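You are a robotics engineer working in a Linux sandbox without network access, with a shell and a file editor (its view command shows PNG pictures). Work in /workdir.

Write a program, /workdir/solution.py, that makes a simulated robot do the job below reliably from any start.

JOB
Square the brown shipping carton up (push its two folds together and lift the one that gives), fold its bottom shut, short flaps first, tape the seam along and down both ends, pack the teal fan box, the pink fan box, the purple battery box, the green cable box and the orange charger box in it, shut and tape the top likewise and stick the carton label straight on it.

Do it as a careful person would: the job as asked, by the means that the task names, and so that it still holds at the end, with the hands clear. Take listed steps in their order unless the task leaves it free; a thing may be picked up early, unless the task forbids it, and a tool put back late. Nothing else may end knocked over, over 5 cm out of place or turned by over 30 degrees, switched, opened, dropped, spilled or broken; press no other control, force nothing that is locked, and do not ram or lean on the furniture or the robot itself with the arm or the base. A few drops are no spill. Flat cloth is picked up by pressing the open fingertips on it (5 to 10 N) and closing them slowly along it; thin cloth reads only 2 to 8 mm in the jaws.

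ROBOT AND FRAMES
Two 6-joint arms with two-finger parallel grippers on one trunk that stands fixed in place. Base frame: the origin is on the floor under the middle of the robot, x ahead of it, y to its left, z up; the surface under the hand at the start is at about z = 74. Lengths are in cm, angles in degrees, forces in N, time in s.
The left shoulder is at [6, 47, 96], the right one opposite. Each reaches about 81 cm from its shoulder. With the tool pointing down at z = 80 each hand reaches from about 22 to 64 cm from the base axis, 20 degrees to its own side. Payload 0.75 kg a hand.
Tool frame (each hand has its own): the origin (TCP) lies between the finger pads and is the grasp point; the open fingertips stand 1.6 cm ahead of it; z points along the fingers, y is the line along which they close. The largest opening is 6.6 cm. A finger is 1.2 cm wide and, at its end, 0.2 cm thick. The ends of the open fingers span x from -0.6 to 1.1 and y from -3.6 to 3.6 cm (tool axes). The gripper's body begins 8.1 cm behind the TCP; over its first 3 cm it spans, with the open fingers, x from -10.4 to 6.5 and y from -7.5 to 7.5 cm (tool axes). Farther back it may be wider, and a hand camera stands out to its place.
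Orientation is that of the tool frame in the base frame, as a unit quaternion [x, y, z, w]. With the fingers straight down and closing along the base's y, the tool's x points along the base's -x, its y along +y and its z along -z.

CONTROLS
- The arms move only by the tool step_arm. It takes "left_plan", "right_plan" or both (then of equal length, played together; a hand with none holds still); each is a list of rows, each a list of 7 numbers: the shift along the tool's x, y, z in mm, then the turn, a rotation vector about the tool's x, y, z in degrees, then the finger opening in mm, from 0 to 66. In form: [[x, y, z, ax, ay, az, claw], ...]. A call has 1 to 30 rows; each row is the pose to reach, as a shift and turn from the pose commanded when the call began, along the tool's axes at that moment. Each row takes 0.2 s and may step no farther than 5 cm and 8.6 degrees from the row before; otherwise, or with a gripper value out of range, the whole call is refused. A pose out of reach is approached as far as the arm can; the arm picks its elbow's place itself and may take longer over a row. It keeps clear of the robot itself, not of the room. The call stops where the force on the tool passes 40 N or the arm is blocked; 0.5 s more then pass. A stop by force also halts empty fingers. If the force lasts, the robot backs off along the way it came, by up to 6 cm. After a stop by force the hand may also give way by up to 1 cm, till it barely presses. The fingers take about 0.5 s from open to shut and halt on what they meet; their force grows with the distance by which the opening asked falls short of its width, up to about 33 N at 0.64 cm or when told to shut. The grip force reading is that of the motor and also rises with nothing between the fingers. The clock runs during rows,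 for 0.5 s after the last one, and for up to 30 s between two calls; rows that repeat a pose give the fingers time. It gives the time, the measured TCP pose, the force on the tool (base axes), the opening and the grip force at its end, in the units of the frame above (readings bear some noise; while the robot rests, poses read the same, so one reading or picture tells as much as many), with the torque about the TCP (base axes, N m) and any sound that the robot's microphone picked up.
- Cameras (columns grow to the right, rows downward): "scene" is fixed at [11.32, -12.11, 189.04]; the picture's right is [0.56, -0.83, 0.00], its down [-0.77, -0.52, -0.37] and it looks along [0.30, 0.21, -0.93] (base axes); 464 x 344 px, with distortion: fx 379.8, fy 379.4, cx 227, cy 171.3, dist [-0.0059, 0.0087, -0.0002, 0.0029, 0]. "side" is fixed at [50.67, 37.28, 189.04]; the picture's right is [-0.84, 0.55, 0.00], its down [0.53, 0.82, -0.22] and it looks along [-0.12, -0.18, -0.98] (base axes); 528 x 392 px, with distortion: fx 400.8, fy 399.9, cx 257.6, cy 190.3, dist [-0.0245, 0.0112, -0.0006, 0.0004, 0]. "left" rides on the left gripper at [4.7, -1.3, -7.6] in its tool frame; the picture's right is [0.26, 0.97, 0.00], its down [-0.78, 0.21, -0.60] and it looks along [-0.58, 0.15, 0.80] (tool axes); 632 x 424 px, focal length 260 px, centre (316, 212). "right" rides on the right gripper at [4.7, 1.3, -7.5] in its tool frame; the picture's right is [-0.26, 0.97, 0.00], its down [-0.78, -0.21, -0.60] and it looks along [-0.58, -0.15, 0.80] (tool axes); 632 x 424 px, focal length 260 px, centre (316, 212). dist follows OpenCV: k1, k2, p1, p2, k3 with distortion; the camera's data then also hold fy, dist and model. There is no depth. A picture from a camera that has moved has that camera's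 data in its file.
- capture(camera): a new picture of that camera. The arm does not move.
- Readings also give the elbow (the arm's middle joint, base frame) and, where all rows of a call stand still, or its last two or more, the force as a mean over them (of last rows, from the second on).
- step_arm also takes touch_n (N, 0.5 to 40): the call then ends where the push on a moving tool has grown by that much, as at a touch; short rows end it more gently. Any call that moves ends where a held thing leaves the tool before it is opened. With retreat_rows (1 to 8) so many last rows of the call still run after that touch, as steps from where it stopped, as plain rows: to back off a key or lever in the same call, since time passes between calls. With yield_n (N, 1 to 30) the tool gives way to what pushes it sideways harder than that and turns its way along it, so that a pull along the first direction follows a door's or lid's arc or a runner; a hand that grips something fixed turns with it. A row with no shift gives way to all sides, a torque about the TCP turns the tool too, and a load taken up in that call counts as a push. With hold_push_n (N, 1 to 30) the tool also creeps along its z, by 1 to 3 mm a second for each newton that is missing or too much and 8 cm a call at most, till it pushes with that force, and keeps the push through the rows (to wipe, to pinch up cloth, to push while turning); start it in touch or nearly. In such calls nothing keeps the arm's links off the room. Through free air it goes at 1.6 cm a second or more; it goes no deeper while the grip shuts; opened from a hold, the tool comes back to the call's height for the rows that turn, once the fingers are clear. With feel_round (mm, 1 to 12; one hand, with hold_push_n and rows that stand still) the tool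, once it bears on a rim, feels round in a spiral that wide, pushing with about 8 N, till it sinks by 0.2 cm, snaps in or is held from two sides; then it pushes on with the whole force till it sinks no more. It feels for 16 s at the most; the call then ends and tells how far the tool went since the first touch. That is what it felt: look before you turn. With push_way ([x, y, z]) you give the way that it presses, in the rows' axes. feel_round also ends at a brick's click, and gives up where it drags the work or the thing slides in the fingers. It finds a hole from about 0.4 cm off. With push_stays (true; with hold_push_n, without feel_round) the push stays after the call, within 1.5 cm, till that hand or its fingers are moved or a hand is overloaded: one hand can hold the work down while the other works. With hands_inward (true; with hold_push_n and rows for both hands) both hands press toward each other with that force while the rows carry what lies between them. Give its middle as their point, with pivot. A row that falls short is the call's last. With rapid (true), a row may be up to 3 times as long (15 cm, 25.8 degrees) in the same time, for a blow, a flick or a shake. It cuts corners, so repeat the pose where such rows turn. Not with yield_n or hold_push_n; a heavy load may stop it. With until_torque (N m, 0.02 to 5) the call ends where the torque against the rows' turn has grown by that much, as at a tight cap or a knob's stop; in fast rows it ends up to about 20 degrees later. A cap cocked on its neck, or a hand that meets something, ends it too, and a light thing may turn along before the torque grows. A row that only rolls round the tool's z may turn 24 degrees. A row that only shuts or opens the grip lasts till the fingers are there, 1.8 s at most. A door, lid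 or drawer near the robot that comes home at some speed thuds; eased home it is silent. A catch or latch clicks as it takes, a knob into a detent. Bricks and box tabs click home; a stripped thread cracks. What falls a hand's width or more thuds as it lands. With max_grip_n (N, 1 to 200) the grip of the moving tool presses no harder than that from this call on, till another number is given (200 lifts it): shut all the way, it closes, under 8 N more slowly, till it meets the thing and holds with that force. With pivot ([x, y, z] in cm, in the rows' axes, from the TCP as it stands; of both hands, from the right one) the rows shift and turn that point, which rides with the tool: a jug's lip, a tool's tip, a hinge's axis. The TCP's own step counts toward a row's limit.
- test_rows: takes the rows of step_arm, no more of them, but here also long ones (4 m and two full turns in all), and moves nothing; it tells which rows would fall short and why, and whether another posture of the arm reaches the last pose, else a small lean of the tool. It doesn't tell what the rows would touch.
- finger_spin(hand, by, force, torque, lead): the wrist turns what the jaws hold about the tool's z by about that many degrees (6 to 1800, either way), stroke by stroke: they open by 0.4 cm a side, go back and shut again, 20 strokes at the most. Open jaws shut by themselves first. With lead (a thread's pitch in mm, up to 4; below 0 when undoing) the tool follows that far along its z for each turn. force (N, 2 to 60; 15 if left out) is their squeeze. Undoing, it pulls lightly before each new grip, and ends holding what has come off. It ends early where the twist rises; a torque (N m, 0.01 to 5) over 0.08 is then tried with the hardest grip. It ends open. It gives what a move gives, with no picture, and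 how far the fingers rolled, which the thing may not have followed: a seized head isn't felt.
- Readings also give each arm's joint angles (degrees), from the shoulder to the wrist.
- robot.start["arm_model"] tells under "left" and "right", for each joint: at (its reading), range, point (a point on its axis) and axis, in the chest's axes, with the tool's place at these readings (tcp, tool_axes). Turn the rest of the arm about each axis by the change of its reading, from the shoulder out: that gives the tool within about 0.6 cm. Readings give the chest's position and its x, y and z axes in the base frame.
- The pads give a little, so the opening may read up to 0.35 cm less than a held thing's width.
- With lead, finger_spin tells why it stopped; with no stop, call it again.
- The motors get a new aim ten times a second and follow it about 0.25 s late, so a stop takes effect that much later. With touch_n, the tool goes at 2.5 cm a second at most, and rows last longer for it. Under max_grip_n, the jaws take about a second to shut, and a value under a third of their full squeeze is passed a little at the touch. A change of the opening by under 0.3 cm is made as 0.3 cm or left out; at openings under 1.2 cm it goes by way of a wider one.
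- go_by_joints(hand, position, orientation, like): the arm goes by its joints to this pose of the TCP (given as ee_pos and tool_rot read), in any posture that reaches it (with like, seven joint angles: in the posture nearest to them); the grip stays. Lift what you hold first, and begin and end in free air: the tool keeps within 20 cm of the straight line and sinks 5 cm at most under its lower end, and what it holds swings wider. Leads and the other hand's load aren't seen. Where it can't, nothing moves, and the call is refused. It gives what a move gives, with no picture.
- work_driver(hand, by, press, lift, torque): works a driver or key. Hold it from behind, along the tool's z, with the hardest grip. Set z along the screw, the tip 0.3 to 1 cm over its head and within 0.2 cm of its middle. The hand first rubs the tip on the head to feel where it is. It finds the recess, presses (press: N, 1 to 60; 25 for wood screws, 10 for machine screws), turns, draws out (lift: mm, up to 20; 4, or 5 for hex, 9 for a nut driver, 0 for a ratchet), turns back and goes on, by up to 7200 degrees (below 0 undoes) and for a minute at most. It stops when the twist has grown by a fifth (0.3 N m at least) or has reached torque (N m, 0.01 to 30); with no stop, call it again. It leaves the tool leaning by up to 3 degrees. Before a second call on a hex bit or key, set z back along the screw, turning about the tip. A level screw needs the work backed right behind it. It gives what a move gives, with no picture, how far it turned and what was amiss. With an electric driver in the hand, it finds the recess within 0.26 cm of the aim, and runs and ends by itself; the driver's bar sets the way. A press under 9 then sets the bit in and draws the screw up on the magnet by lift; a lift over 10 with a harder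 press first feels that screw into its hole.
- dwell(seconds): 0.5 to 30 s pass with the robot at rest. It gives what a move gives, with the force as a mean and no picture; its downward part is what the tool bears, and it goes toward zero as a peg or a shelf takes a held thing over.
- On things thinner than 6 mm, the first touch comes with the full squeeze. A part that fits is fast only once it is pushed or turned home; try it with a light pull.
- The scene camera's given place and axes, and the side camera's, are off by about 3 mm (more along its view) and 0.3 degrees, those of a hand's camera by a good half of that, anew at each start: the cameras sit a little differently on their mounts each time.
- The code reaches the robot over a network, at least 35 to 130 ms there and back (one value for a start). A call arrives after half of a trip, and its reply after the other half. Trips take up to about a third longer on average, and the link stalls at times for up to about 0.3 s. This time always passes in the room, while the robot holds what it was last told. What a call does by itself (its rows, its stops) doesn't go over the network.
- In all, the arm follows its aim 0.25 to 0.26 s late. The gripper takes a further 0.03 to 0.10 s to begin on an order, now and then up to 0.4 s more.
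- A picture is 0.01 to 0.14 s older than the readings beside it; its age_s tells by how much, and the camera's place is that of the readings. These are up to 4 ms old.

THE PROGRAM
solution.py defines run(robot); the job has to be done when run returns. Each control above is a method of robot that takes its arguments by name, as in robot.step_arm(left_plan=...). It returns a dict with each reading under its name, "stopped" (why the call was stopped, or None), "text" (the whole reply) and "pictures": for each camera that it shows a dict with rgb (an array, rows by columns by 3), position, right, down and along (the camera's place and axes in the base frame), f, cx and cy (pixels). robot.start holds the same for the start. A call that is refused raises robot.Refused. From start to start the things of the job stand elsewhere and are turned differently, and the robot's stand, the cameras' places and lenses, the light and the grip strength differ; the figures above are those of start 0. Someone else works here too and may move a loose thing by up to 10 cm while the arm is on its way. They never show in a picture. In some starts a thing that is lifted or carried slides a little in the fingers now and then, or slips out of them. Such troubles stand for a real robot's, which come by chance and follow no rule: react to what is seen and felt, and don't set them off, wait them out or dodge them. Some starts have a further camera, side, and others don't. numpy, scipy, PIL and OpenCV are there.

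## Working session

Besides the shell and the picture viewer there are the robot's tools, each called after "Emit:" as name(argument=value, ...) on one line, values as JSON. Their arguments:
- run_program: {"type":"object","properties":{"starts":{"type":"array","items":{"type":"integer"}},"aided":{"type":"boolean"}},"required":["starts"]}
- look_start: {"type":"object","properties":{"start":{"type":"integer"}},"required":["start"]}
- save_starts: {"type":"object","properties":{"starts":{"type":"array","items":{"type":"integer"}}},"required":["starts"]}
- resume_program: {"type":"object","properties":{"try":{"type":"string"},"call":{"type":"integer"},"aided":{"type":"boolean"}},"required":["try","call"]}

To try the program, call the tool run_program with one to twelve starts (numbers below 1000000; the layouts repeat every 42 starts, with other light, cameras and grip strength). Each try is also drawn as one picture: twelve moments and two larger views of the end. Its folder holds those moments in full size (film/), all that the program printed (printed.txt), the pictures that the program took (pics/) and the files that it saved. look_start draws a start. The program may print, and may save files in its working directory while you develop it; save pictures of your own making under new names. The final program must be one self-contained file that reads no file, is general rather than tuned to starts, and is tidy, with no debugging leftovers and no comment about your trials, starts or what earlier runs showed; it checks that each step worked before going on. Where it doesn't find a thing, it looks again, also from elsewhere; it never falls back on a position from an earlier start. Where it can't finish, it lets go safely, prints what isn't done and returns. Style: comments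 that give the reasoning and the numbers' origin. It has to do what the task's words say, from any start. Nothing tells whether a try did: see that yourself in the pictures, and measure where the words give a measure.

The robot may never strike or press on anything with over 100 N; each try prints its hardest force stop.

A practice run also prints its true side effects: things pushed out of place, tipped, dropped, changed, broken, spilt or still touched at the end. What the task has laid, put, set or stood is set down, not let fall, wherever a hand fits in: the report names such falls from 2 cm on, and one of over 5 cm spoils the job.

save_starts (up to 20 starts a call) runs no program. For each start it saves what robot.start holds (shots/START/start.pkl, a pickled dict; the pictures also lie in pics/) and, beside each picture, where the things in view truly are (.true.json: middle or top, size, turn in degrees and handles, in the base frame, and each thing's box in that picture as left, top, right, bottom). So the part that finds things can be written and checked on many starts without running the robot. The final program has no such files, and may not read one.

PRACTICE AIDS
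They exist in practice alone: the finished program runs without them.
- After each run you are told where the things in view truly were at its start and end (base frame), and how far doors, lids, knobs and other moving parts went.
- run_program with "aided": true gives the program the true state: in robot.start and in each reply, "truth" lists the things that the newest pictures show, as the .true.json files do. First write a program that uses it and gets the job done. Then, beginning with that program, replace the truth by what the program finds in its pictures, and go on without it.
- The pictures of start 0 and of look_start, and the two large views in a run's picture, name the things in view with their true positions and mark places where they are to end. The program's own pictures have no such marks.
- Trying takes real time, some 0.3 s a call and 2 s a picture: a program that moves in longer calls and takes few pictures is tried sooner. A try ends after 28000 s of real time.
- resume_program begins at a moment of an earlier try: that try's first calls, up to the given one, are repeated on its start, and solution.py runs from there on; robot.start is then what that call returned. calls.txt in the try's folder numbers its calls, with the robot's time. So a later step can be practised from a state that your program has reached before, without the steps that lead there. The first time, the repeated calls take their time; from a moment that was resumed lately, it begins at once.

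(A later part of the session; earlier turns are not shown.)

```bash
cd /workdir && ls && cat lib.py
```

```text
__pycache__
crop.sh
dry.py
exp.py
hand.py
last.sh
lib.py
lib0.py
pics
runs
shots
solution.py
start0
tmp
import numpy as np, time, json, pickle
from scipy.spatial.transform import Rotation as Rot
from PIL import Image
np.set_printoptions(precision=2,suppress=True,linewidth=200)
X,Y,Z=np.eye(3)
def vec(*a): return np.array(a,float)
def unit(v):
    v=np.array(v,float); return v/np.linalg.norm(v)
def rot(axis,deg): return Rot.from_rotvec(unit(axis)*np.radians(deg)).as_matrix()
def rotvec(R): return np.degrees(Rot.from_matrix(R).as_rotvec())
def frame(z,x=None,y=None):
    z=unit(z)
    if x is not None:
        x=np.array(x,float); x=unit(x-z*(x@z)); y=np.cross(z,x)
    else:
        y=np.array(y,float); y=unit(y-z*(y@z)); x=np.cross(y,z)
    return np.column_stack([x,y,z])
DOWN=frame(-Z,y=Y)
SIDE={'left':-1,'right':1}
LIM=np.array([[-175,175],[-104,70],[2,178],[-175,175],[-105,126],[-175,175]],float)
RC=np.column_stack([-Z,Y,X])
UP,UPOFF,FORE,HAND=30.594,11.31,30.0,20.0
def shoulder(h): return vec(6,-47*SIDE[h],96)
def fk(h,q,all=False):
    s=SIDE[h]
    R=rot(Z,s*q[0]); e=shoulder(h)+R@rot(Y,q[1]+UPOFF)@Z*UP
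    R=R@rot(Y,q[1]+q[2]-90); w=e+R@X*FORE
    R=R@rot(X,s*q[3])@rot(Y,q[4])@rot(X,s*q[5])
    if all: return e,w,w+R@X*HAND,R@RC
    return w+R@X*HAND,R@RC
def ik(h,p,R):
    s=SIDE[h]; w=np.array(p)-R[:,2]*HAND-shoulder(h)
    r=np.hypot(w[0],w[1]); d=np.hypot(r,w[2])
    if d>=UP+FORE or d<5: return []
    psi=np.degrees(np.arctan2(w[1],w[0]))
    up=np.arctan2(w[2],r)+np.arccos((UP**2+d*d-FORE**2)/(2*UP*d))
    q1=90-np.degrees(up)-UPOFF
    fp=np.degrees(np.arctan2(w[2]-UP*np.sin(up),r-UP*np.cos(up)))
    q2=90-q1-fp
    M=(rot(Z,psi)@rot(Y,-fp)).T@R@RC.T
    b=np.degrees(np.arccos(np.clip(M[0,0],-1,1)))
    a=np.degrees(np.arctan2(M[1,0],-M[2,0])); c=np.degrees(np.arctan2(M[0,1],M[0,2]))
    wrap=lambda x:(x+180)%360-180
    return [vec(s*psi,q1,q2,s*a,b,s*c),vec(s*psi,q1,q2,s*wrap(a+180),-b,s*wrap(c+180))]
def margin(q): return float(np.min(np.minimum(q-LIM[:,0],LIM[:,1]-q)))
def cam_axes(h):
    s=SIDE[h]
    C=np.column_stack([[-0.26*s,0.97,0],[-0.78,-0.21*s,-0.6],[-0.58,-0.15*s,0.8]])
    u,_,vt=np.linalg.svd(C); return u@vt, vec(4.7,1.3*s,-7.55)
def look_pose(h,cam,target,down=X,pix=(316,110)):
    C,o=cam_axes(h)
    ray=unit([pix[0]-316,pix[1]-212,260])
    R=frame(np.array(target,float)-cam,y=down)@frame(ray,y=Y).T@C.T
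    return np.array(cam,float)-R@o,R
def interp(a,b,t):
    return a[0]+(b[0]-a[0])*t, a[1]@Rot.from_rotvec(Rot.from_matrix(a[1].T@b[1]).as_rotvec()*t).as_matrix()
def read_log(f):
    L=[]
    with open(f,'rb') as fh:
        try:
            while True: L.append(pickle.load(fh))
        except EOFError: pass
    return L
class Bot:
    def __init__(s,robot):
        s.r=robot; s.last=robot.start; s.cmd={}; s.claw={}; s.n=0; s.truth=robot.start.get('truth',[])
        if 'left_ee_pos' not in s.last: s.last=robot.dwell(seconds=0.5); s.n+=1
        for h in SIDE:
            s.cmd[h]=s.pose(h); s.claw[h]=s.last[h+'_opening']*10
            if s.last[h+'_grasp_force']>5 : s.claw[h]=0
        if s.last['clock']>0.6: s.restore()
    def restore(s):
        import glob
        best=None
        for f in sorted(glob.glob('/workdir/runs/*/log.pkl'))[::-1][:40]:
            for l in read_log(f):
                d=sum(np.abs(np.subtract(l['last'][h+'_ee_pos'],s.last[h+'_ee_pos'])).sum() for h in SIDE)+abs(l['last']['clock']-s.last['clock'])*0.1
                if best is None or d<best[0]: best=(d,l)
            if best and best[0]<0.05: break
        if best and best[0]<0.8:
            l=best[1]; s.claw=dict(l.get('claw',s.claw))
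            if not l['last']['stopped']: s.cmd=dict(l['cmd'])
        else: print('NOT RESTORED',best and best[0])
    def pose(s,h):
        return np.array(s.last[h+'_ee_pos'],float),Rot.from_quat(s.last[h+'_tool_rot']).as_matrix()
    def q(s,h): return np.delete(s.last[h+'_joint angles'],2)
    def force(s,h): return np.array(s.last[h+'_ft_force'])
    quiet=False
    def report(s,hands,tag=''):
        with open('log.pkl','ab') as fh: pickle.dump({'n':s.n,'tag':tag,'hands':list(hands),'cmd':dict(s.cmd),'claw':dict(s.claw),'last':{k:v for k,v in s.last.items() if k not in('pictures','truth','text')}},fh)
        if s.quiet and not s.last['stopped']: return
        f=lambda v,n=1:' '.join(f'{x:.{n}f}' for x in v)
        out=f"#{s.n} {tag}"
        for h in hands:
            q,Q=s.pose(h); p,R=s.cmd[h]
            out+=f" {h[0].upper()} p[{f(q)}] e[{f(q-p)}] r[{f(rotvec(Q@R.T),0)}] F[{f(s.force(h),0)}] op {s.last[h+'_opening']:.1f}/{s.last[h+'_grasp_force']:.0f}"
        print(out+(' STOP' if s.last['stopped'] else ''))
    def play(s,paths,tag='',sync=False,**kw):
        """paths: hand -> list of (p,R,claw), one per row"""
        n=max(len(v) for v in paths.values())
        for k in range(0,n,30):
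            plans={};ends={}
            for h,path in paths.items():
                path=(list(path)+[path[-1]]*n)[:n][k:k+30]
                p0,R0=s.cmd[h]
                plans[h+'_plan']=[[*map(float,R0.T@(p-p0)*10),*map(float,rotvec(R0.T@R)),float(c)] for p,R,c in path]
                ends[h]=path[-1]
            s.last=s.r.step_arm(**plans,**kw); s.n+=1
            s.truth=s.last.get('truth',s.truth)
            for h,(p,R,c) in ends.items(): s.cmd[h]=(np.array(p,float),R); s.claw[h]=c
            s.report(paths,tag)
            extra=[k for k in s.last if k not in KNOWN and k!='stops so far' and not k.endswith("tool's z of")]
            if extra: print('   ',{k:str(s.last[k])[:90] for k in extra})
            for h in SIDE:
                if s.last['stopped'] or (sync and h in paths) or any(k.startswith(h+' hand out of reach') for k in s.last): s.cmd[h]=s.pose(h)
            if s.last['stopped']: break
        return s.last
    def move(s,step=3.0,turn=7.0,hold=0,tag='',left=None,right=None,**kw):
        """left/right: (p,R,claw) or a list of them (equal lengths), straight lines between"""
        goals={h:(g if isinstance(g,list) else [g]) for h,g in (('left',left),('right',right)) if g is not None}
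        paths={h:[] for h in goals}; cur={h:(*s.cmd[h],s.claw[h]) for h in goals}
        for i in range(max(len(g) for g in goals.values())):
            nxt={}
            n=1
            for h,g in goals.items():
                w=g[min(i,len(g)-1)]; w=tuple(w)+(None,)*(3-len(w))
                nxt[h]=tuple(cur[h][j] if w[j] is None else (np.array(w[j],float) if j<2 else w[j]) for j in range(3))
                n=max(n,int(np.ceil(np.linalg.norm(nxt[h][0]-cur[h][0])/step-1e-6)),int(np.ceil(np.linalg.norm(rotvec(cur[h][1].T@nxt[h][1]))/turn-1e-6)))
            for h in goals:
                paths[h]+=[(*interp(cur[h],nxt[h],k/n),nxt[h][2]) for k in range(1,n+1)]
            cur=nxt
        for h in paths: paths[h]+=[paths[h][-1]]*hold
        return s.play(paths,tag,**kw)
    def grip(s,h,c,**kw):
        return s.play({h:[(*s.cmd[h],c)]},'grip',**kw)
    def joints(s,h,p,R,like=None):
        kw={} if like is None else {'like':[float(v) for v in np.insert(like,2,0)]}
        s.last=s.r.go_by_joints(hand=h,position=[float(v) for v in p],orientation=[float(v) for v in Rot.from_matrix(R).as_quat()],**kw); s.n+=1
        s.cmd[h]=(np.array(p,float),R); s.report([h],'joints')
    def dwell(s,t):
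        s.last=s.r.dwell(seconds=t); s.n+=1; s.truth=s.last.get('truth',s.truth); s.report(SIDE,'dwell')
    def shot(s,*cams,name=None):
        out={}
        for c in cams:
            r=s.r.capture(camera=c); s.n+=1; s.truth=r.get('truth',s.truth); out[c]=r['pictures'][c]
            if name:
                Image.fromarray(out[c]['rgb']).save(f'{name}_{c}.png')
                pickle.dump({'pic':out[c],'truth':s.truth,'last':{k:v for k,v in s.last.items() if k not in('pictures','truth')}},open(f'{name}_{c}.pkl','wb'))
        return out
    def thing(s,name):
        for t in s.truth:
            if t['name'].endswith(name): return t
    def show(s,*names):
        for t in s.truth:
            if any(n in t['name'] for n in names):
                print('    T',t['name'].replace('brown shipping ',''),{k:v for k,v in t.items() if k not in('name','moves','shut_open','box','size')})
    def flaps(s):
        out=[]
        for t in s.truth:
            if 'now' in t:
                k=''.join(w[0] for w in t['name'].replace('brown shipping carton ','').split())
                if abs(t['now'])>0.05: out.append(k+f" {t['now']:.1f}")
            elif t['name']=='brown shipping carton': out.append(f"C {t['centre']} {t['yaw']:.0f}/{t['tilt']}")
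        print('    T',' '.join(sorted(out)))
    def angle(s):
        for n in ('left wall','right wall','back wall'):
            w=s.thing(n)
            if w: return 180-w['now'] if n[0]=='b' else w['now']
KNOWN={'stopped','text','clock','chest position','chest axes','truth','pictures'}|{h+'_'+k for h in SIDE for k in('ee_pos','tool_rot','ft_force','moment','opening','grasp_force','joint angles','elbow','mean force')}
def project(pic,P):
    d=np.atleast_2d(P)-pic['position']
    z=d@pic['along']; x=d@pic['right']/z; y=d@pic['down']/z
    if 'dist' in pic:
        k1,k2,p1,p2,k3=pic['dist']; r=x*x+y*y; g=1+r*(k1+r*(k2+r*k3))
        x,y=x*g+2*p1*x*y+p2*(r+2*x*x),y*g+p1*(r+2*y*y)+2*p2*x*y
    return np.column_stack([pic['f']*x+pic['cx'],pic.get('fy',pic['f'])*y+pic['cy']])
def ray(pic,u,v):
    x=(u-pic['cx'])/pic['f']; y=(v-pic['cy'])/pic.get('fy',pic['f'])
    return unit(x*np.array(pic['right'])+y*np.array(pic['down'])+np.array(pic['along']))
def on_plane(pic,u,v,z):
    d=ray(pic,u,v); return pic['position']+d*(z-pic['position'][2])/d[2]
def rectify(pic,o,a,b,na,nb,res):
    import cv2
    i,j=np.meshgrid(np.arange(na),np.arange(nb))
    P=o+i.reshape(-1,1)*res*a+j.reshape(-1,1)*res*b
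    uv=project(pic,P).astype(np.float32).reshape(nb,na,2)
    return cv2.remap(pic['rgb'],uv[...,0],uv[...,1],cv2.INTER_CUBIC)
def jac(h,q):
    s=SIDE[h]; e,w,p,Rt=fk(h,q,True)
    R=rot(Z,s*q[0]); side=R@Y; Rf=R@rot(Y,q[1]+q[2]-90); Rw=Rf@rot(X,s*q[3])
    ax=[s*Z,side,side,s*(Rf@X),Rw@Y,s*Rt[:,2]]; pt=[shoulder(h),shoulder(h),e,w,w,w]
    return np.array([np.r_[np.cross(a,(p-o)/100),a] for a,o in zip(ax,pt)]).T
def servo(b,want,free=None,n=3,gain=0.9,push=None,**kw):
    """bring the measured pose to want (hand -> (p,R,claw)); free: hand -> axis left alone"""
    for k in range(n):
        g={}
        for h in want:
            p,R=b.pose(h); pc,Rc=b.cmd[h]
            e=want[h][0]-p
            if free and h in free:
                for a in np.atleast_2d(free[h]): e=e-a*(e@a)
            if push and h in push: e=e+push[h]/gain
            g[h]=(pc+gain*e,Rot.from_rotvec(np.radians(gain*rotvec(want[h][1]@R.T))).as_matrix()@Rc,want[h][2] if len(want[h])>2 else None)
        b.move(**g,step=kw.pop('step',0.6) if 0 else kw.get('step',0.6),**{k:v for k,v in kw.items() if k!='step'})
        if b.last['stopped']: break

KP=vec(77,265,260,44,96,10)
def nearest_ik(h,p,R,like):
    c=ik(h,p,R)
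    return min(c,key=lambda q:np.abs(q-like).sum()) if c else None
def loaded(h,p,R,F,like,at=None):
    """command that makes the tool stand at p,R while it pushes with F (base axes) at the point at"""
    q=nearest_ik(h,p,R,like)
    M=np.zeros(3) if at is None else np.cross((at-p)/100,F)
    return fk(h,q+np.degrees(jac(h,q).T@np.r_[F,M]/KP))
def rows_ok(a,b,step,turn):
    return np.linalg.norm(a[0]-b[0])<=step and np.linalg.norm(rotvec(a[1].T@b[1]))<=turn
def swing(b,step=4.0,turn=8.0,tag='swing',hold=0,**goals):
    """joint-space move; goals: hand -> (q,claw) or list of them"""
    goals={h:(g if isinstance(g,list) else [g]) for h,g in goals.items()}
    cur={h:nearest_ik(h,*b.cmd[h],b.q(h)) for h in goals}
    cur={h:(b.q(h) if q is None else q) for h,q in cur.items()}
    paths={h:[] for h in goals}
    for i in range(max(map(len,goals.values()))):
        nxt={h:g[min(i,len(g)-1)] for h,g in goals.items()}
        n=1
        while True:
            seg={h:[fk(h,cur[h]+(nxt[h][0]-cur[h])*k/n) for k in range(n+1)] for h in goals}
            if all(rows_ok(s[k],s[k+1],step,turn) for s in seg.values() for k in range(n)) and all(np.abs(nxt[h][0]-cur[h]).max()/n<=14 for h in goals): break
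            n+=1
        for h in goals: paths[h]+=[(*w,nxt[h][1]) for w in seg[h][1:]]; cur[h]=nxt[h][0]
    for h in paths: paths[h]+=[paths[h][-1]]*hold
    return b.play(paths,tag)
```

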